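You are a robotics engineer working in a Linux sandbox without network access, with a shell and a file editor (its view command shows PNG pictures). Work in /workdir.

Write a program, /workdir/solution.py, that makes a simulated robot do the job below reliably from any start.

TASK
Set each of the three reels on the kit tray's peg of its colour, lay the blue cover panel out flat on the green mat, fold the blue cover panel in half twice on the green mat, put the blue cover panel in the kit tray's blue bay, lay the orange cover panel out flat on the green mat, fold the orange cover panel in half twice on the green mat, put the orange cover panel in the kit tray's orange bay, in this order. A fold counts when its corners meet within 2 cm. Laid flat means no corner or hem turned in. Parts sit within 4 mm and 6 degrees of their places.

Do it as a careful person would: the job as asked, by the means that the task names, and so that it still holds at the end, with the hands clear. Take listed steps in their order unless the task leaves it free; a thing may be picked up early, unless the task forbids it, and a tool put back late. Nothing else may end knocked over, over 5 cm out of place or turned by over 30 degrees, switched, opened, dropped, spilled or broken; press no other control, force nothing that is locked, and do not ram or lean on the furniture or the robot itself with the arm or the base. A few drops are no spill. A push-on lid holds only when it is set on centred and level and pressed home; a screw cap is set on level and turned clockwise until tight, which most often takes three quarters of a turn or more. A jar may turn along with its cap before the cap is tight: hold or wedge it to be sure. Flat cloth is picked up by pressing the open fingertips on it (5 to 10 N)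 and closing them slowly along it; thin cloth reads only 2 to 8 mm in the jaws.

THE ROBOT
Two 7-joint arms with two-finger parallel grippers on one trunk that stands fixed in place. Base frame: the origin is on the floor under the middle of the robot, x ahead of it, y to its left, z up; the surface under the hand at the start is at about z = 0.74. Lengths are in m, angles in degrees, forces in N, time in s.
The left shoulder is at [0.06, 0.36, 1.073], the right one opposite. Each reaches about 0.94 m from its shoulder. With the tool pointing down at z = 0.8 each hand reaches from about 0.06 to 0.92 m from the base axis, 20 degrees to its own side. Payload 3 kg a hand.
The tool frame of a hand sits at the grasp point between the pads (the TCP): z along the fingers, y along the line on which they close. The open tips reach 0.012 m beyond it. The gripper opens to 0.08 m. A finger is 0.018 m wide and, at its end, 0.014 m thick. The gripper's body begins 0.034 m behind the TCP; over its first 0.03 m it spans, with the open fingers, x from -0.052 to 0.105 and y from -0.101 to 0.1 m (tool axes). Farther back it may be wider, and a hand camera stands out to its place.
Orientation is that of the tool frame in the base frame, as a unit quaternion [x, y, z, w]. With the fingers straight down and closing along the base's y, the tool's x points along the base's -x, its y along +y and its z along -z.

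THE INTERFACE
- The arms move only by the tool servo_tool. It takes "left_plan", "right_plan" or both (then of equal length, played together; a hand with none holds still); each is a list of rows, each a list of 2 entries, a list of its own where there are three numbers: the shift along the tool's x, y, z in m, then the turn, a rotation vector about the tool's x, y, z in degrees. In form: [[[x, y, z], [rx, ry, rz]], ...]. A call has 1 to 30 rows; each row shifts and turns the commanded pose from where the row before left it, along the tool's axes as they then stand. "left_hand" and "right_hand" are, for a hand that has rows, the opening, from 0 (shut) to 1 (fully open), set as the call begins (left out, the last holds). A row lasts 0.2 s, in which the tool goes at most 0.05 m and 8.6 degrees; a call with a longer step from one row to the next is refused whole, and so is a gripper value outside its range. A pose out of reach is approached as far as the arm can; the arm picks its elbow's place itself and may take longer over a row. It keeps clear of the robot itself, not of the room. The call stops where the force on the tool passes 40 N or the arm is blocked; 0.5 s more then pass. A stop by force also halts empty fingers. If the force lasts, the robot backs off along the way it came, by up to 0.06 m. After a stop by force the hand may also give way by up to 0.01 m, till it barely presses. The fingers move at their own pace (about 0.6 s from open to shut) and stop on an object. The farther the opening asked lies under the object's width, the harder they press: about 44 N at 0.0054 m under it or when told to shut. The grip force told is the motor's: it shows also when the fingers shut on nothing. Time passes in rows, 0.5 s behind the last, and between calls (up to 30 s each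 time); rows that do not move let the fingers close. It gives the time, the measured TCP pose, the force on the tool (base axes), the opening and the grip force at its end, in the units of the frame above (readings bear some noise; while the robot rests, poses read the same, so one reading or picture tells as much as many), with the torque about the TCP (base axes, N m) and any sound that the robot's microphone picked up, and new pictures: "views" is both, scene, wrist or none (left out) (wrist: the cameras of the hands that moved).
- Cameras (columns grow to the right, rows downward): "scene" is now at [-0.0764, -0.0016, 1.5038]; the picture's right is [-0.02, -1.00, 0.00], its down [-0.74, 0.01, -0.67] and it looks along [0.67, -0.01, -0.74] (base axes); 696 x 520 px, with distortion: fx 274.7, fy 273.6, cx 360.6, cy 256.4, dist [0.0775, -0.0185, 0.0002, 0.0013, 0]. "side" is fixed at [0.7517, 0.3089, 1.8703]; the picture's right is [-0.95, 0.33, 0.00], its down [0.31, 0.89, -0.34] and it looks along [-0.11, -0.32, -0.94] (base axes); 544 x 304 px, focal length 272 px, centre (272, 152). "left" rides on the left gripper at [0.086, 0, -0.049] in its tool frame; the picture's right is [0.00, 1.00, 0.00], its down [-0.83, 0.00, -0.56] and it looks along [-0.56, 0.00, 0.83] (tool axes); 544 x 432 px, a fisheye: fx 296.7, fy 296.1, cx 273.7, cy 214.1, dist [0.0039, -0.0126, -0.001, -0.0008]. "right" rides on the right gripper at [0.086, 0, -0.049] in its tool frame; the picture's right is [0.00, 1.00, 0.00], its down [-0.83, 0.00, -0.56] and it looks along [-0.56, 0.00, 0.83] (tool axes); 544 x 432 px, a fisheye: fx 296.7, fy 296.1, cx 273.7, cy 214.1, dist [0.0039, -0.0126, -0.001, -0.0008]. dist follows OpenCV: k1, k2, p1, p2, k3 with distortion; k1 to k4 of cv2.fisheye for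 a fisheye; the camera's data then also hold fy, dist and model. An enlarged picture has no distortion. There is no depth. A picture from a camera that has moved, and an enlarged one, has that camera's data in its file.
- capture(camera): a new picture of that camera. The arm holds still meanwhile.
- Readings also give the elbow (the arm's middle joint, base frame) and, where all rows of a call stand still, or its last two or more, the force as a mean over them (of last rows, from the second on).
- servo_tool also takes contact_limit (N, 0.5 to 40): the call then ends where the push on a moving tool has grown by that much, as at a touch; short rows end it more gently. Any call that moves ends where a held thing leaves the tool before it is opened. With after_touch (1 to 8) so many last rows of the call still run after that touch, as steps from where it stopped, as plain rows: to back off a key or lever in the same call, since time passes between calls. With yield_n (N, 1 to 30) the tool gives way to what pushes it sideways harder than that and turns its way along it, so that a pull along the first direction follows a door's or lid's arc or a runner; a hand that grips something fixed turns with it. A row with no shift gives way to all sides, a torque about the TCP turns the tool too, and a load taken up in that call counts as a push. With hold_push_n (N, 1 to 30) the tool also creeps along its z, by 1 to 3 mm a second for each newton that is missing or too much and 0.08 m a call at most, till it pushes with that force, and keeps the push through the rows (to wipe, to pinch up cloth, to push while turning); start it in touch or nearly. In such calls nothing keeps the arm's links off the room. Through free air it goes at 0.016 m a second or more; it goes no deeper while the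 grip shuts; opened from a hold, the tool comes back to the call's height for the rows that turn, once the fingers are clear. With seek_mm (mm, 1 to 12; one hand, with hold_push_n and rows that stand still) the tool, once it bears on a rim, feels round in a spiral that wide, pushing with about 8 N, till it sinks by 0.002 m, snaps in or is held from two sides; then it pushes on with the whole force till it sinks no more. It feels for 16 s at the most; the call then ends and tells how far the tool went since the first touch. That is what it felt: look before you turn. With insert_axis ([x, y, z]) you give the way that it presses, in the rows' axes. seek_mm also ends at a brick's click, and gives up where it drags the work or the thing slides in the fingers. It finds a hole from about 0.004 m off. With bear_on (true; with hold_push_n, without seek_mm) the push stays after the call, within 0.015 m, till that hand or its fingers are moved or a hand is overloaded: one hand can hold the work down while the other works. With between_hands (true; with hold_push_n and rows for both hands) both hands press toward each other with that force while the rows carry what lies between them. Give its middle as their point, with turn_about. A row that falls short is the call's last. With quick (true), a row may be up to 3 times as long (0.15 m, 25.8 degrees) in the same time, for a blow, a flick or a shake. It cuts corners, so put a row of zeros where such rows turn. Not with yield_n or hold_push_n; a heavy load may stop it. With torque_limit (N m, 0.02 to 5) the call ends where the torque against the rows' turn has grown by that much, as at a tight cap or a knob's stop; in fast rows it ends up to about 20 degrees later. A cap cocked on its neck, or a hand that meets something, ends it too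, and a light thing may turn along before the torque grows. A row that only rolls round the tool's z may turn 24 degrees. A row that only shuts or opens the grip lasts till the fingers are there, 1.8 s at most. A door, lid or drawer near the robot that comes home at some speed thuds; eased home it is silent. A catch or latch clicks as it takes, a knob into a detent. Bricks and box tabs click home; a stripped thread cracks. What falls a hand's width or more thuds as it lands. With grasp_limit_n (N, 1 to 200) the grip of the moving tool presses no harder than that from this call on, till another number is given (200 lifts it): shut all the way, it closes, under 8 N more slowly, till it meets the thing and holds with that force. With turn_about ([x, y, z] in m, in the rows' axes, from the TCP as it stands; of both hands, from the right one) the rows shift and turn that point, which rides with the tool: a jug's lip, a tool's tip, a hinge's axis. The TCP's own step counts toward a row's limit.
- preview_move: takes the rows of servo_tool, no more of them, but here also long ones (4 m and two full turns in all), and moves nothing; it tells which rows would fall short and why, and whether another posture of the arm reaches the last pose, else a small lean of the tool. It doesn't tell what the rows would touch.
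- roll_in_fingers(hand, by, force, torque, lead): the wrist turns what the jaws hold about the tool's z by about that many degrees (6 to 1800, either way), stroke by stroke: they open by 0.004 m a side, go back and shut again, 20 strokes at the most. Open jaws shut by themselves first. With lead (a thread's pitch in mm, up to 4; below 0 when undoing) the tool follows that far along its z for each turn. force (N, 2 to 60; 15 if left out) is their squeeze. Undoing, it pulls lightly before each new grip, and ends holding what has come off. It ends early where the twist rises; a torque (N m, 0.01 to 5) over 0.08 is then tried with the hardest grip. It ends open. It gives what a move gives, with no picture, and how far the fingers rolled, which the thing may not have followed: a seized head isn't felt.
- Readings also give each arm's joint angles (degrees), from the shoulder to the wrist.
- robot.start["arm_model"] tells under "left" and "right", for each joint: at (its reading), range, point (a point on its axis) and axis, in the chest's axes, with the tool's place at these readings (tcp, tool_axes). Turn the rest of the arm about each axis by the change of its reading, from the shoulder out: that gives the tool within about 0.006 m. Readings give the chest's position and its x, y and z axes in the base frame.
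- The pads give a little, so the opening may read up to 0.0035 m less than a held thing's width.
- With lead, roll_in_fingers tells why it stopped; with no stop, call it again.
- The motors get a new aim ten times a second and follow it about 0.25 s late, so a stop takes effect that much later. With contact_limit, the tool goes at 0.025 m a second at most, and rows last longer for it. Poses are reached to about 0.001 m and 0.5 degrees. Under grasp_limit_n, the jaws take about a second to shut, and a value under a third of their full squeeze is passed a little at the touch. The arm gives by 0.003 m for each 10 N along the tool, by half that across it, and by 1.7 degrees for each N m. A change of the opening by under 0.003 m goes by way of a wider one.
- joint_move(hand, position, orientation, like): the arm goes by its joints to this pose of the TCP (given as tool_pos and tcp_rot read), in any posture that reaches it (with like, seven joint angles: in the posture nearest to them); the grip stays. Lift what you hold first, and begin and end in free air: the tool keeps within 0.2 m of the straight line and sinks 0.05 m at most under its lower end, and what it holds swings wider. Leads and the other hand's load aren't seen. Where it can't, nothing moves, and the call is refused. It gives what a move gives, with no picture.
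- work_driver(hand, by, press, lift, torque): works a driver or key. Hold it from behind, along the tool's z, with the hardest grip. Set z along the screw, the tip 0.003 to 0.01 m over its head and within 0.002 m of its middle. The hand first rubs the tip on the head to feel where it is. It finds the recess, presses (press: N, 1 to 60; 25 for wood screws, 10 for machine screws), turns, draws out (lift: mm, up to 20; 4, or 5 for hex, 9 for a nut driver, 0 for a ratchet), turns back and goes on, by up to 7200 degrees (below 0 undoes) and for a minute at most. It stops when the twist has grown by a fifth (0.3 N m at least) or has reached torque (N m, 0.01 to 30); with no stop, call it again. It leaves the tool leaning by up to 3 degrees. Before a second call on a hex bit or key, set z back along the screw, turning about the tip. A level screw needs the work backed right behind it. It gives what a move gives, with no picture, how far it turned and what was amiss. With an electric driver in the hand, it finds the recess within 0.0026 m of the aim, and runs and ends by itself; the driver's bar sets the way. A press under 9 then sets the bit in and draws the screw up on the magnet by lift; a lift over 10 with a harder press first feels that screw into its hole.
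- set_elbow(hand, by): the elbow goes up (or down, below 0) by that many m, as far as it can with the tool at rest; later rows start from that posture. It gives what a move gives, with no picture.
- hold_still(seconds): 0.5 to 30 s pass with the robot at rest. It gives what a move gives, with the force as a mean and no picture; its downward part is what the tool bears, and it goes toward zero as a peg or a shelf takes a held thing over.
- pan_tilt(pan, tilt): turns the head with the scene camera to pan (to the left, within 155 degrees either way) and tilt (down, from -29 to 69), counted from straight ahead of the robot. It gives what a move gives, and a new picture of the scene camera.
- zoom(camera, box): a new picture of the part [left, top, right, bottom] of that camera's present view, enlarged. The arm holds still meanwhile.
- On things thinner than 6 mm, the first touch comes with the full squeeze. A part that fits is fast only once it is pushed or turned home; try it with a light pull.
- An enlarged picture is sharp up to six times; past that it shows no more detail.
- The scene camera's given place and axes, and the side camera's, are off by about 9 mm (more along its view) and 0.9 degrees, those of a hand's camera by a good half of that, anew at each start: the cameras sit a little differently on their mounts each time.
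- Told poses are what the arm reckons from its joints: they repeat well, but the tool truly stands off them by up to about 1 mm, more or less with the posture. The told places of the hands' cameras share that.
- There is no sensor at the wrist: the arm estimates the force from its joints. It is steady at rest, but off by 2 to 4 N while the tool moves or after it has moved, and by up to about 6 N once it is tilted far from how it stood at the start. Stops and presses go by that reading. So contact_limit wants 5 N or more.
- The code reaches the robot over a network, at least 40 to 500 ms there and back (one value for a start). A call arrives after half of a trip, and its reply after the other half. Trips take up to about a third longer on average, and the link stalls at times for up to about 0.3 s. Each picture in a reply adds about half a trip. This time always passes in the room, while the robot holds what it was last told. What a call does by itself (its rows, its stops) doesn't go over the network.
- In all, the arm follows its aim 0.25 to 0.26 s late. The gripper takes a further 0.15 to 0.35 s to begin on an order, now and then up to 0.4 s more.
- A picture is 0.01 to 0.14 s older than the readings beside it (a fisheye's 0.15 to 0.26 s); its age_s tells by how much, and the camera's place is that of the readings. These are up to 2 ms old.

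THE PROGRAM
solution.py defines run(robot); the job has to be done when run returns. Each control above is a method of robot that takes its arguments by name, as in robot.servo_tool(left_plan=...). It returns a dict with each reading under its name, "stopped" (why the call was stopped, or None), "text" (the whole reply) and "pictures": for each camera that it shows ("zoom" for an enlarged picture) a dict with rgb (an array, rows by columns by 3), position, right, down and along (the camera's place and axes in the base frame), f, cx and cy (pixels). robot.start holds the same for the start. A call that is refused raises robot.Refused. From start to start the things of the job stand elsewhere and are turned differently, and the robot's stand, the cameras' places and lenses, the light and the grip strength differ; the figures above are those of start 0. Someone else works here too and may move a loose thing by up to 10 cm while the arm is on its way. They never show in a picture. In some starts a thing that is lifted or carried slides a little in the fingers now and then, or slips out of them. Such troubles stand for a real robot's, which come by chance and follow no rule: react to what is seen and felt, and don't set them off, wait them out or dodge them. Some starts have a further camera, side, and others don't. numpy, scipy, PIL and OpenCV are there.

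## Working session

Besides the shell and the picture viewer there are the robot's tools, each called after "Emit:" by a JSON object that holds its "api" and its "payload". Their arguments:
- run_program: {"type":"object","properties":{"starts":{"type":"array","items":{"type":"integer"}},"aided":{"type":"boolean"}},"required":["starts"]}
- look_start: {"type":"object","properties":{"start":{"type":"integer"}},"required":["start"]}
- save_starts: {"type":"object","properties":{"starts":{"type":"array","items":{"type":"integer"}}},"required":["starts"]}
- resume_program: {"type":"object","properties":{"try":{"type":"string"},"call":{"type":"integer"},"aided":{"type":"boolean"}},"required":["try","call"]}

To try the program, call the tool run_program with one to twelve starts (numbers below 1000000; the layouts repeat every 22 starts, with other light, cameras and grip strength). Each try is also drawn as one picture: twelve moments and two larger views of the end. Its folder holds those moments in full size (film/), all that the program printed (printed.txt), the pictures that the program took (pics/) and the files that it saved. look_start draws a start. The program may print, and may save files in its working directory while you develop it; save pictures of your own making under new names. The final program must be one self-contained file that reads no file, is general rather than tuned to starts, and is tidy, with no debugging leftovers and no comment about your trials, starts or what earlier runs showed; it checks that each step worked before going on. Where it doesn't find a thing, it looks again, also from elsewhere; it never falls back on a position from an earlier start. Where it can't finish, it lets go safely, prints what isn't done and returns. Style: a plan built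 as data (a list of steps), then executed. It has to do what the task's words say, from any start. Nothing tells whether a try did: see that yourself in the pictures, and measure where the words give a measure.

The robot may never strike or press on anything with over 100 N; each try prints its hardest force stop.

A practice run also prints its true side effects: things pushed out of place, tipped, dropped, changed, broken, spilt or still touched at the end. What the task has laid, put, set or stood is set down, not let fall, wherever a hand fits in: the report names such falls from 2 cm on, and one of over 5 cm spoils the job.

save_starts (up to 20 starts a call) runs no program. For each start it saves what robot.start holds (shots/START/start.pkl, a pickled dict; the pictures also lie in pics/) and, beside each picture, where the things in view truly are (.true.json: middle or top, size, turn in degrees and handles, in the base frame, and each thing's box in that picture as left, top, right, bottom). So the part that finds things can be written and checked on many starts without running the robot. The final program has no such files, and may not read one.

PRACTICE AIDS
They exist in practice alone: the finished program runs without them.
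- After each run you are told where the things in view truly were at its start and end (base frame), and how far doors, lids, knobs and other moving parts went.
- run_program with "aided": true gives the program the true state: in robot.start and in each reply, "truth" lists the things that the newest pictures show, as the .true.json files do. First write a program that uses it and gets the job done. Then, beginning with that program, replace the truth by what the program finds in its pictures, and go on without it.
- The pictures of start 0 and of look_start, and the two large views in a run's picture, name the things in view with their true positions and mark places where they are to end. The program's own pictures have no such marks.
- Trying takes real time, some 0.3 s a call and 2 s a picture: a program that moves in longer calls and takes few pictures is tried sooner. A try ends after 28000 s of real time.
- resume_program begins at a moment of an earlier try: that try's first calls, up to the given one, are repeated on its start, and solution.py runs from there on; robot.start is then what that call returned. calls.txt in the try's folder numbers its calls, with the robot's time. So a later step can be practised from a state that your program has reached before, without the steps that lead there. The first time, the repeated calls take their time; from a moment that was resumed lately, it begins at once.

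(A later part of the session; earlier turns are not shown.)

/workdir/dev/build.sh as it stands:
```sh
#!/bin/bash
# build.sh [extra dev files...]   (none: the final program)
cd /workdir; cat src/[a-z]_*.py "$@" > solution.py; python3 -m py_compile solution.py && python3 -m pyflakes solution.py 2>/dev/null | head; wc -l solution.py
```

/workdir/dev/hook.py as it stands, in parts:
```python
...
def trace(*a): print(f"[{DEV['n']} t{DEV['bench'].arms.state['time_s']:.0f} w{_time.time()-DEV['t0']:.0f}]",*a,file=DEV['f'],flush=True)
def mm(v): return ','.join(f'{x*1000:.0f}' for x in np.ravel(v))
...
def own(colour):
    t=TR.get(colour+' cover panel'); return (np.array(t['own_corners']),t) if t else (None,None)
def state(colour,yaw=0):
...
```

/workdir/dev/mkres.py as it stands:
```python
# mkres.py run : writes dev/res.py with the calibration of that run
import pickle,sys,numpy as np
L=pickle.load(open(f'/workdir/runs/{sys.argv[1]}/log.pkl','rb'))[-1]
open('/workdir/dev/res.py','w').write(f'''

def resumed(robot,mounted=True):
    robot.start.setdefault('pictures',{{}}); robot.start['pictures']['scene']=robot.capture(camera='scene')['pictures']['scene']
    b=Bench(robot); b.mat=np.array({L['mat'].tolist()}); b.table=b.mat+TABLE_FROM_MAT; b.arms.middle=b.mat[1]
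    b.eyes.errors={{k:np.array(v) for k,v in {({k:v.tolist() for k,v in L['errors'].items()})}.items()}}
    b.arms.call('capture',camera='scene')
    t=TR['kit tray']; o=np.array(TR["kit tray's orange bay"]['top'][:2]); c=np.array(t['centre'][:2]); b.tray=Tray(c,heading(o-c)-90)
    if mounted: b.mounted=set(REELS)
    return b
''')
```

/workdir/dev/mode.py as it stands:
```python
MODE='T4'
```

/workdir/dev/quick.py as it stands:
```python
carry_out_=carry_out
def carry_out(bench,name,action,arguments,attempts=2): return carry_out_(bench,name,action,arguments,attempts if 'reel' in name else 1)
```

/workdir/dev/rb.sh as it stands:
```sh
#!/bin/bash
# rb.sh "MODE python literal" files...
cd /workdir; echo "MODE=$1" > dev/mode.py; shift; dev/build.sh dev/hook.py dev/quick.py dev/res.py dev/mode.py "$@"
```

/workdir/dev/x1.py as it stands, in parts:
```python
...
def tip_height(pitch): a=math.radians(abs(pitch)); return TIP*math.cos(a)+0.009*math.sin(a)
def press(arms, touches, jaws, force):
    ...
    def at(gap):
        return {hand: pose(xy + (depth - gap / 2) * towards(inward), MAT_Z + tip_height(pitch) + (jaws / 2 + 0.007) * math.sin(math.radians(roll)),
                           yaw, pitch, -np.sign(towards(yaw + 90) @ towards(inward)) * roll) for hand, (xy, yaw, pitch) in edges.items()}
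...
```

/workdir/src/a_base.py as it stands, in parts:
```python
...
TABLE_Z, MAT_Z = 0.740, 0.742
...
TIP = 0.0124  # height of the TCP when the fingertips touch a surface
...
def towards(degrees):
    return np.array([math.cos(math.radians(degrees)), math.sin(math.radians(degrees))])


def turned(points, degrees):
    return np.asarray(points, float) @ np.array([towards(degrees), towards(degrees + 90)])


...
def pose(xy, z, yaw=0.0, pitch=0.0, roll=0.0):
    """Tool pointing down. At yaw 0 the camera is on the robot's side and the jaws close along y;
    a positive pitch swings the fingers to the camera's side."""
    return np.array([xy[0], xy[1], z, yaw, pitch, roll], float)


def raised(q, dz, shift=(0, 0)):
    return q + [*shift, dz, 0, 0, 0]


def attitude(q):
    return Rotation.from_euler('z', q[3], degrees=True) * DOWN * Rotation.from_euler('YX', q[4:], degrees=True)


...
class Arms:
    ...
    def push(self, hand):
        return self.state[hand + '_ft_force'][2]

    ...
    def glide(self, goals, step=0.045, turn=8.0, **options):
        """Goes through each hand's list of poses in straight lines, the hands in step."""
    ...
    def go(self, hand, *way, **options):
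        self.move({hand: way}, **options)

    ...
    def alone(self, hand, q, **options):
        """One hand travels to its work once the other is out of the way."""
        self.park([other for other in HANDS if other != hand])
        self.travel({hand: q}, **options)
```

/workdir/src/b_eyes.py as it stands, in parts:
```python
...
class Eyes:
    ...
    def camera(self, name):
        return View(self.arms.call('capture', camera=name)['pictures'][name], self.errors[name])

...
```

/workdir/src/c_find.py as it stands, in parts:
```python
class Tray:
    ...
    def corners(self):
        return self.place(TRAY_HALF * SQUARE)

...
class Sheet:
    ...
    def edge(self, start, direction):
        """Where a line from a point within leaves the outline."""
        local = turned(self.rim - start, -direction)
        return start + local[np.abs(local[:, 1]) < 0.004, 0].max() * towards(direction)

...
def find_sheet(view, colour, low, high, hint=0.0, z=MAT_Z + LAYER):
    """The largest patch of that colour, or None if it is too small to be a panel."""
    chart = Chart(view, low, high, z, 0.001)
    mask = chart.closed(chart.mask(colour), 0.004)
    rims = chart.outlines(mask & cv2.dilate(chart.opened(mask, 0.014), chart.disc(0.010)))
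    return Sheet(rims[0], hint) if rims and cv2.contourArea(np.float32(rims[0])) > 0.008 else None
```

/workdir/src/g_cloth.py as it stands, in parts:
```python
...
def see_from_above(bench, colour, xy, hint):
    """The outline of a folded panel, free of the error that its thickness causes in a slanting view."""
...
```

```bash
cd /workdir; python3 dev/mkres.py 047_start62; cat > dev/x3.py <<'EOF'


def finger(edge, inward, yaw, pitch, u, h, lean, gap, floor=MAT_Z):
    """pose that puts the outer finger's tip u within the edge and h above the floor"""
    side=np.sign(towards(yaw+90)@towards(inward)); q=pose(edge+u*towards(inward),floor+h+tip_height(pitch)-TIP,yaw,pitch,-side*lean)
    q[:3]+=attitude(q).apply((0,side*gap/2,-TIP)); return q
def rel(colour,o,yaw):
    C,t=own(colour); return ' '.join(mm([*turned(c[:2]-o[:2],-yaw),c[2]-.742]) for c in C)
def peel(bench,hand,edge,inward,yaw,path,tag):
    arms=bench.arms; f=lambda u,h,l,g: finger(edge,inward,yaw,0,u/1000,h/1000,l,g/1000)
    u,h,l,g=path[0]
    arms.alone(hand,raised(f(*path[0]),0.11),jaws=g/1000)
    press(arms,{hand:f(*path[0])},g/1000,4); dz=arms.at(hand)[2]-f(*path[0])[2]; trace('dz',mm([dz]))
    for u,h,l,g in path[1:]:
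        s=arms.glide({hand:[raised(f(u,h,l,g),dz*(h==0))]},step=0.004,turn=4,jaws=g/1000,rest=1)
        bench.eyes.camera(hand); print(tag,(u,h,l,g),rel('blue',edge,inward),f'F{arms.push(hand):.0f}',s or '')
def run(robot):
    bench=resumed(robot); arms=bench.arms; colour='blue'
    sheet=see_from_above(bench,colour,bench.mat+(0,0.02),0); u=towards(sheet.yaw); n=towards(sheet.yaw+90)
    e=sheet.edge(sheet.corners[2]-0.05*u-0.022*n,sheet.yaw)
    for i,path in enumerate(MODE):
        peel(bench,'left',e,sheet.yaw+180,sheet.yaw-90,path,'ABCD'[i])
        arms.go('left',raised(arms.at('left'),0.02,0.05*u),jaws=0.07)
        arms.go('left',pose(arms.at('left'),0.85,-90))
        sheet=find_sheet(bench.eyes.camera('left'),colour,bench.mat-.22,bench.mat+.22); print(state(colour))
        C,_=own(colour); e=C[2,:2]-0.022*n+0.002*u
EOF
dev/rb.sh "[[(-8,0,2,70),(4,0,2,70),(7,4,4,70),(10,10,12,70),(16,20,25,70),(25,32,36,70),(38,22,36,70)],[(-8,0,2,70),(12,0,2,70),(15,6,4,70),(19,16,15,70),(25,27,28,70),(32,38,38,70),(44,25,38,70)]]" dev/x1.py dev/x3.py
```

```text
1244 solution.py
```

Emit:
{"api": "resume_program", "payload": {"try": "047_start62", "call": 112, "aided": true}}

```text
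start 62: the program ran to its end; ended at 207 s after 44 calls; force stops 0; side effects: none; picture: runs/051_start62/film.png
truly, at the start (base frame, m): kit tray middle [0.573, -0.461, 0.775], turned 93.0 degrees; orange thread reel middle [0.721, -0.237, 0.765], turned -95.0 degrees; blue thread reel middle [0.789, -0.08, 0.765], turned 156.0 degrees; elastic reel middle [0.707, -0.064, 0.757], turned -94.0 degrees; blue cover panel middle [0.401, 0.231, 0.738], its own corners [[0.272, 0.398, 0.693], [0.281, 0.058, 0.713], [0.547, 0.068, 0.742], [0.524, 0.409, 0.741]], 98% lying open; green mat top [0.49, -0.085, 0.742], turned -90.0 degrees; kit tray's blue bay top [0.688, -0.454, 0.744], turned 93.0 degrees; orange cover panel middle [0.664, 0.266, 0.741], its own corners [[0.789, 0.074, 0.74], [0.827, 0.413, 0.74], [0.548, 0.452, 0.741], [0.51, 0.113, 0.743]], 100% lying open; kit tray's orange bay top [0.458, -0.467, 0.744], turned 93.0 degrees
truly, at the end (base frame, m): kit tray middle [0.573, -0.461, 0.775], turned 93.0 degrees; orange thread reel middle [0.568, -0.383, 0.791], turned -102.0 degrees; blue thread reel middle [0.577, -0.539, 0.791], turned 153.0 degrees; elastic reel middle [0.573, -0.462, 0.783], turned 10.0 degrees; blue cover panel middle [0.488, -0.073, 0.743], its own corners [[0.339, 0.011, 0.743], [0.348, 0.008, 0.742], [0.627, 0.005, 0.745], [0.62, 0.007, 0.748]], 52% lying open; green mat top [0.49, -0.085, 0.742], turned -90.0 degrees; kit tray's blue bay top [0.689, -0.454, 0.744], turned 93.0 degrees; orange cover panel middle [0.766, 0.299, 0.74], its own corners [[0.918, 0.127, 0.74], [0.905, 0.468, 0.74], [0.623, 0.464, 0.741], [0.636, 0.125, 0.74]], 100% lying open; kit tray's orange bay top [0.458, -0.468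, 0.744], turned 93.0 degrees
truly, parts that move: top grey cabinet drawer slides from 0 (shut) to 315 (open) mm: 0 at the start, 0 to 0 on the way, 0 at the end
b H near -9,4 far -9,1 ang -0.2 top12
A (4, 0, 2, 70) 292,-24,1 283,-21,0 4,-22,0 10,-23,2 F5 
A (7, 4, 4, 70) 292,-24,1 283,-21,0 8,-21,2 11,-22,4 F2 
A (10, 10, 12, 70) 292,-24,1 283,-21,0 10,-21,12 14,-22,14 F1 
A (16, 20, 25, 70) 292,-24,1 283,-21,0 19,-16,25 24,-16,26 F1 
A (25, 32, 36, 70) 292,-24,1 283,-21,0 3,-21,2 10,-23,4 F3 
A (38, 22, 36, 70) 292,-24,1 283,-21,0 3,-21,2 10,-23,4 F3 
H near -9,3 far -7,2 ang -0.4 top12
B (12, 0, 2, 70) 291,-20,1 282,-17,0 11,-22,2 14,-23,6 F4 
B (15, 6, 4, 70) 291,-20,1 282,-17,0 15,-21,8 18,-23,9 F1 
B (19, 16, 15, 70) 291,-20,1 282,-17,0 20,-19,23 22,-20,25 F-0 
B (25, 27, 28, 70) 291,-20,1 282,-17,0 3,-21,3 10,-23,6 F2 
B (32, 38, 38, 70) 291,-20,1 282,-17,0 3,-21,3 10,-23,6 F4 
B (44, 25, 38, 70) 291,-20,1 282,-17,0 3,-21,3 10,-23,6 F4 
H near -9,3 far -7,2 ang -0.6 top12
```

```bash
cd /workdir; cat > dev/crop.py <<'EOF'
import sys,cv2,numpy as np
cols=int(sys.argv[1]); l,t,r,b=map(int,sys.argv[2].split(',')); s=float(sys.argv[3]); ims=[]
for f in sys.argv[4:]:
    im=cv2.resize(cv2.imread(f)[t:b,l:r],None,fx=s,fy=s,interpolation=cv2.INTER_CUBIC); im=np.uint8(255*(im/255.)**0.65)
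    cv2.putText(im,f.split('start')[-1].replace('/my_',':')[:8],(3,14),0,0.5,(0,255,255),1); ims.append(im)
while len(ims)%cols: ims.append(0*ims[0])
cv2.imwrite('/workdir/dev/s.png',np.vstack([np.hstack(ims[i:i+cols]) for i in range(0,len(ims),cols)]))
EOF
rm -f dev/s.png; ls runs/051_start62/my_*peel*| xargs -n1 basename | tr '\n' ' '; python3 dev/crop.py 4 130,200,544,432 1.0 $(ls runs/051_start62/my_*peel* | sed -n '1,4p;7,10p')
```

```text
my_010_peel.png my_012_peel.png my_014_peel.png my_016_peel.png my_018_peel.png my_020_peel.png my_030_peel.png my_032_peel.png my_034_peel.png my_036_peel.png my_038_peel.png my_040_peel.png 
```

View /workdir/dev/s.png

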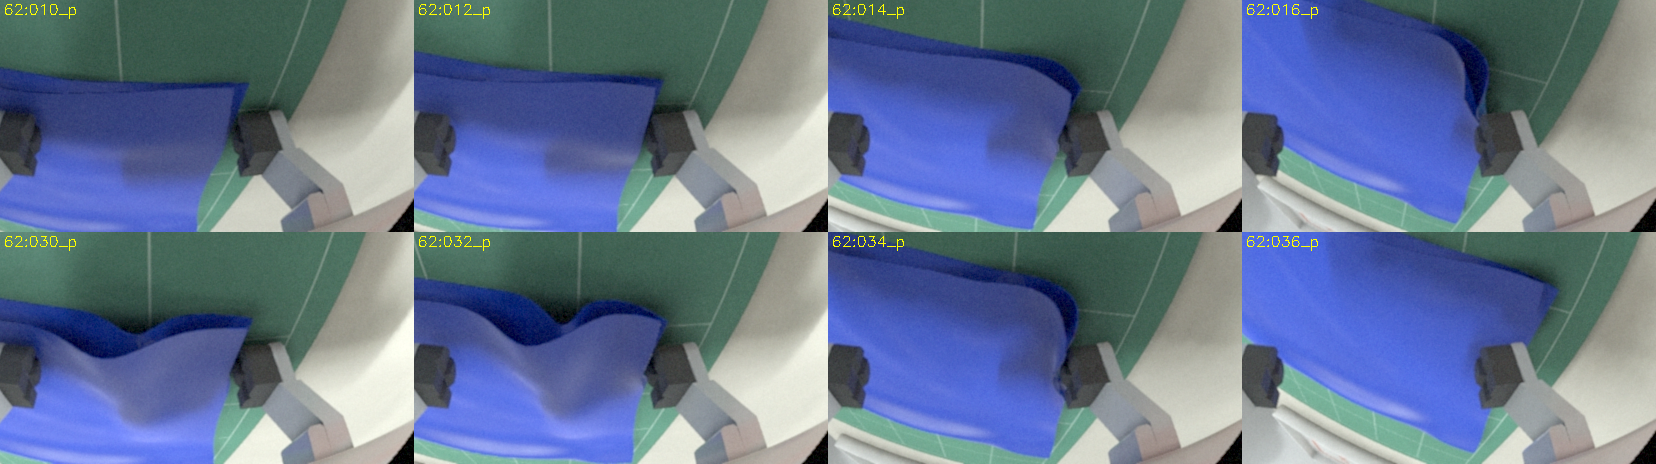

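```bash
cd /workdir; wc -l src/*.py dev/*.py
```

```text
   210 src/a_base.py
   165 src/b_eyes.py
   143 src/c_find.py
    81 src/d_bench.py
   112 src/e_reels.py
    83 src/f_tray.py
   211 src/g_cloth.py
    35 src/z_plan.py
    34 dev/cam.py
     7 dev/crop.py
    73 dev/d1.py
    10 dev/d2.py
     9 dev/data.py
    25 dev/e1.py
    50 dev/e10.py
    49 dev/e11.py
    11 dev/e12.py
    17 dev/e13.py
    43 dev/e14.py
    47 dev/e15.py
    55 dev/e16.py
    18 dev/e2.py
     8 dev/e3.py
    17 dev/e4.py
     5 dev/e5.py
    17 dev/e6.py
    28 dev/e7.py
    45 dev/e8.py
    24 dev/e9.py
    59 dev/hook.py
   293 dev/lib0.py
   280 dev/lib1.py
    14 dev/mkres.py
     1 dev/mode.py
    10 dev/mont.py
     2 dev/quick.py
    10 dev/res.py
    16 dev/sheet.py
     3 dev/sol.py
    12 dev/summ.py
    14 dev/t1.py
    15 dev/t2.py
    22 dev/t3.py
    11 dev/t4.py
    13 dev/tab.py
   106 dev/x1.py
    48 dev/x2.py
    26 dev/x3.py
  2587 total
```

```bash
cd /workdir; cat src/a_base.py src/b_eyes.py src/d_bench.py
```

```text
"""Kit job: three reels onto their pegs, two cover panels folded twice and put into their bays."""
import itertools
import math

import cv2
import numpy as np
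from scipy.optimize import least_squares
from scipy.spatial.transform import Rotation

# Sizes of the furniture, the parts and the robot (m).
TABLE_Z, MAT_Z = 0.740, 0.742
MAT_HALF = np.array([0.160, 0.195])
MAT_LINES = np.linspace(-0.148, 0.148, 7), np.linspace(-0.183, 0.183, 8)
TABLE_FROM_MAT = np.array([[-0.19, -0.60], [0.51, 0.58]])
PANEL = np.array([0.28, 0.34])
LAYER = 0.0009
TRAY_HALF = np.array([0.118, 0.206])
BAY_Z, STRIP_Z, PEG_Z = 0.744, 0.766, 0.810
BAY_AT = {'blue': -0.1155, 'orange': 0.1155}
BAY_MARK_HALF = np.array([0.088, 0.0665])
PEG_AT = {'blue': -0.0785, 'black': 0.0, 'orange': 0.0785}
REELS = {'orange': (0.018, 0.050), 'blue': (0.018, 0.050), 'black': (0.025, 0.034)}  # radius, height
HANDS = ('left', 'right')
SIDE = {'left': 1, 'right': -1}
SHOULDER = {hand: np.array([0.06, 0.36 * SIDE[hand]]) for hand in HANDS}
REACH = 0.77  # from the shoulder, with the tool upright near the table
TIP = 0.0124  # height of the TCP when the fingertips touch a surface
GIVE = 0.0003  # how far the arm gives along the tool for each newton
CAMERA = np.array([0.086, 0, -0.049])
HAND_BOXES = np.array([[[-0.010, -0.060, -0.3], [0.010, 0.060, 0.012]], [[-0.052, -0.101, -0.3], [0.105, 0.101, -0.034]]])
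DOWN = Rotation.from_quat([0, 1, 0, 0])
REST = [[0, 0, 0], [0, 0, 0]]
SQUARE = np.array([[-1, -1], [1, -1], [1, 1], [-1, 1]])  # near right, far right, far left, near left
INSET, AIM, ALONG, DEPTH, SLANT, BIAS = 0.028, (0.002, 0.003), 0.085, 0.046, 30, np.array([0.002, 0.006])


class Trouble(Exception):
    """A step did not go as it should."""


def length(v):
    return float(np.linalg.norm(v))


def unit(v):
    return np.asarray(v, float) / length(v)


def heading(v):
    return math.degrees(math.atan2(v[1], v[0]))


def towards(degrees):
    return np.array([math.cos(math.radians(degrees)), math.sin(math.radians(degrees))])


def turned(points, degrees):
    return np.asarray(points, float) @ np.array([towards(degrees), towards(degrees + 90)])


def wrap(degrees, middle=0.0, period=360.0):
    return (degrees - middle + period / 2) % period - period / 2 + middle


def ring(radius, count=12):
    return radius * np.array([towards(360 * i / count) for i in range(count)])


def at_height(xy, z):
    xy = np.asarray(xy, float)
    return np.concatenate([xy, np.broadcast_to(z, xy.shape[:-1])[..., None]], -1)


def pose(xy, z, yaw=0.0, pitch=0.0, roll=0.0):
    """Tool pointing down. At yaw 0 the camera is on the robot's side and the jaws close along y;
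    a positive pitch swings the fingers to the camera's side."""
    return np.array([xy[0], xy[1], z, yaw, pitch, roll], float)


def raised(q, dz, shift=(0, 0)):
    return q + [*shift, dz, 0, 0, 0]


def attitude(q):
    return Rotation.from_euler('z', q[3], degrees=True) * DOWN * Rotation.from_euler('YX', q[4:], degrees=True)


def reach(hand, xy):
    return length(np.asarray(xy)[:2] - SHOULDER[hand])


def easy_yaw(hand, xy):
    """The yaw in the middle of the wrist's range, which spans 164 degrees to either side."""
    return heading(np.asarray(xy)[:2] - SHOULDER[hand]) - 45 * SIDE[hand]


def twist(hand, q):
    return abs(wrap(q[3] - easy_yaw(hand, q)))


def clearance(q, points):
    """How far the open hand stays from these points on its way down to a pose."""
    local = attitude(q).inv().apply(points - q[:3])
    return min(np.maximum(low - local, local - high).max(1).min() for low, high in HAND_BOXES)


class Arms:
    """Moves the two hands through poses given in the base frame."""

    def __init__(self, robot):
        self.robot = robot
        self.state = dict(robot.start)
        self.middle = 0.0

    def call(self, control, **arguments):
        try:
            reply = getattr(self.robot, control)(**arguments)
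        except self.robot.Refused as refusal:
            raise Trouble(f'{control} was refused: {refusal}') from refusal
        self.state.update(reply)
        return reply

    def at(self, hand):
        place, turn = self.state[hand + '_tool_pos'], Rotation.from_quat(self.state[hand + '_tcp_rot'])
        yaw = wrap(heading(turn.as_matrix()[:2, 1]) - 90, easy_yaw(hand, place))
        tilt = (attitude(pose(place, 0, yaw)).inv() * turn).as_euler('YXZ', degrees=True)
        return np.array([*place, yaw, *tilt[:2]])

    def width(self, hand):
        return self.state[hand + '_gripper_width']

    def push(self, hand):
        return self.state[hand + '_ft_force'][2]

    def play(self, ways, rest=0, jaws=None, **options):
        """One row from each pose of a hand's way to the next. Tells why it stopped, if it did."""
        rows = {}
        for hand, way in ways.items():
            rows[hand] = []
            for a, b in zip(way[:-1], way[1:]):
                back = attitude(a).inv()
                rows[hand].append([back.apply(b[:3] - a[:3]).tolist(),
                                   (back * attitude(b)).as_rotvec(degrees=True).tolist()])
            rows[hand] += [REST] * rest
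            if jaws is not None:
                options[hand + '_hand'] = float(np.clip(jaws / 0.08, 0, 1))
        for first in range(0, max(map(len, rows.values())), 30):
            reply = self.call('servo_tool', **{hand + '_plan': r[first:first + 30] for hand, r in rows.items()}, **options)
            if reply['stopped']:
                return reply['stopped']
        return None

    def glide(self, goals, step=0.045, turn=8.0, **options):
        """Goes through each hand's list of poses in straight lines, the hands in step."""
        ways = {hand: [self.at(hand)] for hand in goals}
        for leg in zip(*goals.values()):
            leg = [pose(q, q[2], wrap(q[3], easy_yaw(hand, q)), *q[4:]) for hand, q in zip(goals, leg)]
            shifts = [goal - way[-1] for goal, way in zip(leg, ways.values())]
            count = max(max(length(d[:3]) / step, length(d[3:]) / turn) for d in shifts)
            for goal, way in zip(leg, ways.values()):
                way.extend(np.linspace(way[-1], goal, max(1, math.ceil(count - 1e-6)) + 1)[1:])
        return self.play(ways, **options)

    def move(self, goals, **options):
        """A glide that has to arrive."""
        stopped = self.glide(goals, **options)
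        if stopped:
            raise Trouble('a move was ' + stopped)
        for hand, way in goals.items():
            if length(self.at(hand)[:3] - way[-1][:3]) > 0.012:
                raise Trouble(f'the {hand} hand fell short of {np.round(way[-1], 3)}')

    def go(self, hand, *way, **options):
        self.move({hand: way}, **options)

    def feel(self, hand, goal):
        """Down to a pose, slowly. Tells whether something firm stopped the hand before it."""
        for _ in range(4):
            before = self.at(hand)[2]
            if not self.glide({hand: [goal]}, contact_limit=6) or self.at(hand)[2] < goal[2] + 0.002:
                return False
            if self.push(hand) > 5 or before - self.at(hand)[2] < 0.002:
                break
        return True

    def wait(self, hands, rows=1, **options):
        return self.play({hand: [] for hand in hands}, rest=rows, **options)

    def lift(self, hands, z, **options):
        """Straight up to that height, unless the hand is higher already."""
        goals = {hand: [raised(self.at(hand), z - self.at(hand)[2])] for hand in hands if self.at(hand)[2] < z - 0.005}
        if goals:
            self.glide(goals, **options)

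    def travel(self, goals, **options):
        """Empty hands, briskly, above everything on the table."""
        self.lift(goals, 0.86)
        self.move({hand: [q, q] for hand, q in goals.items()}, step=0.08, turn=16.0, quick=True, **options)

    def park(self, hands=HANDS):
        """Clear of the table and of the head camera's view of it."""
        goals = {hand: pose((0.53, self.middle + 0.32 * SIDE[hand]), 1.17, -70 * SIDE[hand]) for hand in hands}
        goals = {hand: q for hand, q in goals.items() if length(self.at(hand)[:3] - q[:3]) > 0.05}
        if goals:
            self.travel(goals, jaws=0.08)

    def alone(self, hand, q, **options):
        """One hand travels to its work once the other is out of the way."""
        self.park([other for other in HANDS if other != hand])
        self.travel({hand: q}, **options)


class View:
    """A picture and the geometry of its camera, whose mounting error (shift, turn) is taken out."""

    def __init__(self, picture, error):
        self.picture = picture
        self.told = np.array([picture['right'], picture['down'], picture['along']], float)
        self.place = picture['position'] + error[:3] @ self.told
        self.axes = Rotation.from_rotvec(error[3:]).as_matrix() @ self.told

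    def pixels(self, points):
        """Column and row of each point; far outside the picture for those that the lens cannot see."""
        p = self.picture
        x, y, z = np.moveaxis((points - self.place) @ self.axes.T, -1, 0)
        aside = np.hypot(x, y) + 1e-12
        angle = np.arctan2(aside, z)
        k = p.get('dist', np.zeros(5))
        if p.get('model') == 'fisheye':
            gain = angle * np.polyval([*k[3::-1], 1], angle ** 2)
        else:
            slope = np.tan(np.minimum(angle, 1.1))
            gain = slope * np.polyval([k[1], k[0], 1], slope ** 2)
        spots = np.stack([p['cx'] + p['f'] * gain * x / aside, p['cy'] + p.get('fy', p['f']) * gain * y / aside], -1)
        return np.where(angle[..., None] < 1.05, spots, -1e4)

    def colours(self, points):
        spots = self.pixels(points).astype(np.float32)
        return cv2.remap(self.picture['rgb'], spots[..., 0], spots[..., 1], cv2.INTER_LINEAR).astype(np.float32)

    def onto(self, points, z):
        """Where the lines of sight through these points meet the level z."""
        rays = np.asarray(points) - self.place
        return self.place[:2] + rays[..., :2] * (z - self.place[2]) / rays[..., 2:]


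class Chart:
    """A level rectangle of the room as a view shows it, straightened: columns along x, rows along y."""

    def __init__(self, view, low, high, z, grain):
        self.low, self.grain = np.asarray(low, float), grain
        xs, ys = (np.arange(a, b, grain) for a, b in zip(low, high))
        self.xy = np.stack(np.meshgrid(xs, ys), -1)
        self.rgb = view.colours(at_height(self.xy, z))
        self.bright = self.rgb.mean(-1)

    def disc(self, across):
        return cv2.getStructuringElement(cv2.MORPH_ELLIPSE, (2 * round(across / self.grain / 2) + 1,) * 2)

    def mask(self, colour):
        return tinted(self.rgb, colour).astype(np.uint8)

    def opened(self, mask, across):
        """Without whatever is narrower than that."""
        return cv2.morphologyEx(mask, cv2.MORPH_OPEN, self.disc(across))

    def closed(self, mask, across):
        return cv2.morphologyEx(mask, cv2.MORPH_CLOSE, self.disc(across))

    def outlines(self, mask):
        """The rims of the mask's patches, the largest first."""
        rims = cv2.findContours(mask, cv2.RETR_EXTERNAL, cv2.CHAIN_APPROX_NONE)[0]
        return [self.low + self.grain * rim[:, 0] for rim in sorted(rims, key=cv2.contourArea, reverse=True)]


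def tinted(rgb, colour):
    """Which pixels have that colour, in any light."""
    total = rgb.sum(-1)
    if colour == 'black':
        return (total > 0) & (rgb.max(-1) < 75) & (np.ptp(rgb, axis=-1) < 18)
    channel, least = {'orange': (0, 0.22), 'green': (1, 0.065), 'blue': (2, 0.13)}[colour]
    return 1.5 * rgb[..., channel] - 0.5 * total > least * (total + 30)


def find_mat(view, low, high):
    """The mat's middle, from its near, far and right edges; a panel may hide the left one."""
    chart = Chart(view, low, high, MAT_Z, 0.002)
    green = chart.xy[chart.opened(chart.closed(chart.mask('green'), 0.004), 0.008) > 0]
    if len(green) < 2000:
        raise Trouble('the green mat is not to be seen')
    green = green[np.all(np.abs(green - np.median(green, 0)) < 2 * MAT_HALF, 1)]
    return np.array([(green[:, 0].min() + green[:, 0].max()) / 2, green[:, 1].min() + MAT_HALF[1]])


def grid_marks(view, near):
    """Points on the mat's printed lines: where each seems to be, across which axis its line lies, and how far out."""
    middle = find_mat(view, near - MAT_HALF - 0.06, near + MAT_HALF + 0.06)
    chart = Chart(view, middle - MAT_HALF - 0.01, middle + MAT_HALF + 0.01, MAT_Z, 0.001)
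    bare = cv2.erode(chart.closed(chart.mask('green'), 0.005), chart.disc(0.010)) > 0
    marks = []
    for axis in (0, 1):
        blur = lambda wide: cv2.GaussianBlur(chart.bright, (0, 0), sigmaX=(wide, 4)[axis], sigmaY=(4, wide)[axis])
        ridge = (blur(1.0) + 5) / (blur(2.5) + 5) - 1
        before, after = np.roll(ridge, 1, 1 - axis), np.roll(ridge, -1, 1 - axis)
        crest = bare & (ridge > 0.003 + 4 * np.median(np.abs(ridge[bare]))) & (ridge > before) & (ridge >= after)
        crest &= np.indices(ridge.shape)[axis] % 8 == 0
        xy = chart.xy[crest]
        xy[:, axis] += chart.grain * (after - before)[crest] / (2 * (2 * ridge - before - after)[crest])
        lines = middle[axis] + MAT_LINES[axis]
        nearest = np.abs(xy[:, axis, None] - lines).argmin(1)
        marks += [(*p, axis, MAT_LINES[axis][i]) for p, i in zip(xy, nearest) if abs(p[axis] - lines[i]) < 0.014]
    return np.reshape(marks, (-1, 4))


def calibrate(sightings, mat):
    """The mat's middle and each camera's mounting error, from (camera, picture, grid marks) of several views."""
    cameras = sorted({camera for camera, _, _ in sightings})
    spread = np.tile([0.006] * 3 + [0.012] * 3, len(cameras))

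    def misfit(guess):
        errors = dict(zip(cameras, guess[2:].reshape(-1, 6)))
        parts = [guess[2:] / spread * 0.5]
        for camera, picture, marks in sightings:
            view = View(picture, errors[camera])
            rays = (at_height(marks[:, :2], MAT_Z) - picture['position']) @ view.told.T @ view.axes
            off = view.onto(view.place + rays, MAT_Z) - guess[:2]
            parts.append((np.where(marks[:, 2], off[:, 1], off[:, 0]) - marks[:, 3]) / 0.001)
        return np.concatenate(parts)

    guess = np.concatenate([mat, np.zeros_like(spread)])
    for loss in ('soft_l1', 'cauchy'):
        fit = least_squares(misfit, guess, loss=loss, f_scale=0.7, x_scale=0.01)
        guess = fit.x
    if min(len(marks) for _, _, marks in sightings) < 40 or np.median(np.abs(fit.fun)) > 0.8:
        raise Trouble("the cameras do not agree on the mat's grid")
    return guess[:2], dict(zip(cameras, guess[2:].reshape(-1, 6)))


class Eyes:
    """Takes pictures with the head camera and the hand cameras."""

    def __init__(self, arms):
        self.arms = arms
        self.errors = {camera: np.zeros(6) for camera in ('scene', *HANDS)}
        self.wide = arms.state['pictures']['scene']

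    def camera(self, name):
        return View(self.arms.call('capture', camera=name)['pictures'][name], self.errors[name])

    def head(self, low, high):
        """An enlarged picture of that rectangle of the table."""
        spots = View(self.wide, self.errors['scene']).pixels(at_height(np.where(SQUARE > 0, high, low), MAT_Z))
        last = np.array(self.wide['rgb'].shape[1::-1]) - 1
        box = np.clip([spots.min(0) - 4, spots.max(0) + 4], 0, last)
        return View(self.arms.call('zoom', camera='scene', box=box.astype(int).ravel().tolist())['pictures']['zoom'],
                    self.errors['scene'])

    def above(self, hand, xy, height, yaw, pitch=25.0):
        """A picture from straight above a place."""
        q = pose(xy, MAT_Z + height, yaw, pitch)
        q[:3] -= attitude(q).apply(CAMERA)
        self.arms.alone(hand, q, jaws=0.08)
        return self.camera(hand)

    def calibrate(self, rise):
        """Finds the mat and, on its printed grid, how each camera really sits. Gives the mat's middle."""
        self.arms.park()
        mat = find_mat(self.camera('scene'), (0.2, -0.6), (1.0, 0.6))
        views = [('scene', self.head(mat - 0.22, mat + 0.22))]
        for hand, yaw, back in (('left', -90, 0.04), ('right', 180, 0.05), ('right', 0, 0.05)):
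            self.arms.alone(hand, pose(mat - back * towards(yaw), 0.95 + rise, yaw), jaws=0.08)
            views.append((hand, self.camera(hand)))
        sightings = [(camera, view.picture, grid_marks(View(view.picture, np.zeros(6)), mat)) for camera, view in views]
        mat, self.errors = calibrate(sightings, mat)
        return mat


class Bench:
    """The robot at the table, and what it knows of the things there."""

    def __init__(self, robot):
        self.arms = Arms(robot)
        self.eyes = Eyes(self.arms)
        self.mat = self.table = self.tray = self.tray_home = None
        self.reels = {}  # colour: where it stands on the table
        self.mounted = set()
        self.picked = {}  # hand: the pose in which it took what it holds
        self.looks = 0

    def find_mat(self):
        if self.looks:
            self.eyes.wide = self.arms.call('pan_tilt', pan=8 * (-1) ** self.looks, tilt=48)['pictures']['scene']
        self.looks += 1
        self.mat = self.eyes.calibrate(rise=0.03 * (self.looks - 1))
        self.table = self.mat + TABLE_FROM_MAT
        self.arms.middle = self.mat[1]

    def on_mat(self, xy):
        """How far within the mat's edge a point is."""
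        return (MAT_HALF - np.abs(np.asarray(xy)[..., :2] - self.mat)).min(-1)

    def floor(self, xy):
        return MAT_Z if self.on_mat(xy) > 0 else TABLE_Z

    def rise(self, tray):
        """By how much the mat lifts the tray."""
        return (MAT_Z - TABLE_Z) * min(1.0, 3 * np.mean(self.on_mat(tray.walls()) > 0))

    def overview(self):
        """Looks over the whole table and finds the tray."""
        self.arms.park()
        view = self.eyes.head(*self.table)
        if not (self.track_tray(view, 0.3) if self.tray else None):
            self.tray = search_tray(view, *self.table)
            if not self.track_tray(view, 0.3):
                raise Trouble('the tray is not to be seen')
        return view

    def track_tray(self, view, within=0.04):
        """Renews the tray's pose: by its two thread reels once they are on, as panels will hide the frames."""
        rise, tray = self.rise(self.tray), None
        if {'blue', 'orange'} <= self.mounted:
            blue, orange = (find_reel(view, colour, self.tray.peg(colour) - within, self.tray.peg(colour) + within, STRIP_Z + rise)
                            for colour in ('blue', 'orange'))
            if blue is not None and orange is not None and abs(length(orange - blue) - 2 * PEG_AT['orange']) < 0.008:
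                tray = Tray((blue + orange) / 2, heading(orange - blue))
        tray = tray or fit_tray(view, self.tray, rise)
        self.tray = tray or self.tray
        return tray is not None

    def obstacles(self, without=None, tray=None):
        """The highest points of what stands on the table, and the room's wall at its right end."""
        tray = tray or self.tray
        points = [at_height(tray.walls(), STRIP_Z + 0.002),
                  at_height(np.linspace(self.table[0], (self.table[1, 0], self.table[0, 1]), 24) - (0, 0.015), 0.9)]
        for colour, (radius, height) in REELS.items():
            points.append(at_height(tray.peg(colour) + ring(radius if colour in self.mounted else 0.004), PEG_Z + 0.008))
            if colour in self.reels and colour != without:
                points.append(at_height(self.reels[colour] + ring(radius), MAT_Z + height))
        return np.concatenate(points)

    def let_go(self, hands, jaws=0.08, z=0.86):
        self.arms.wait(hands, 1, jaws=jaws)
        self.picked = {hand: q for hand, q in self.picked.items() if hand not in hands}
        self.arms.lift(hands, z)

    def recover(self):
        """After trouble: sets down what is still held where it was taken, and clears the hands."""
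        held = {hand: q for hand, q in self.picked.items() if self.arms.width(hand) > 0.0008}
        if held:
            heights = {hand: max(self.arms.at(hand)[2] - q[2], 0.006) for hand, q in held.items()}
            self.arms.glide({hand: [raised(q, heights[hand]), raised(q, 0.012)] for hand, q in held.items()}, step=0.025)
            self.arms.glide({hand: [raised(q, 0.001)] for hand, q in held.items()}, contact_limit=6)
        for hand in HANDS:
            if hand in self.picked or self.arms.at(hand)[2] < 0.85:
                self.let_go([hand], jaws=self.arms.width(hand) + 0.02)
```

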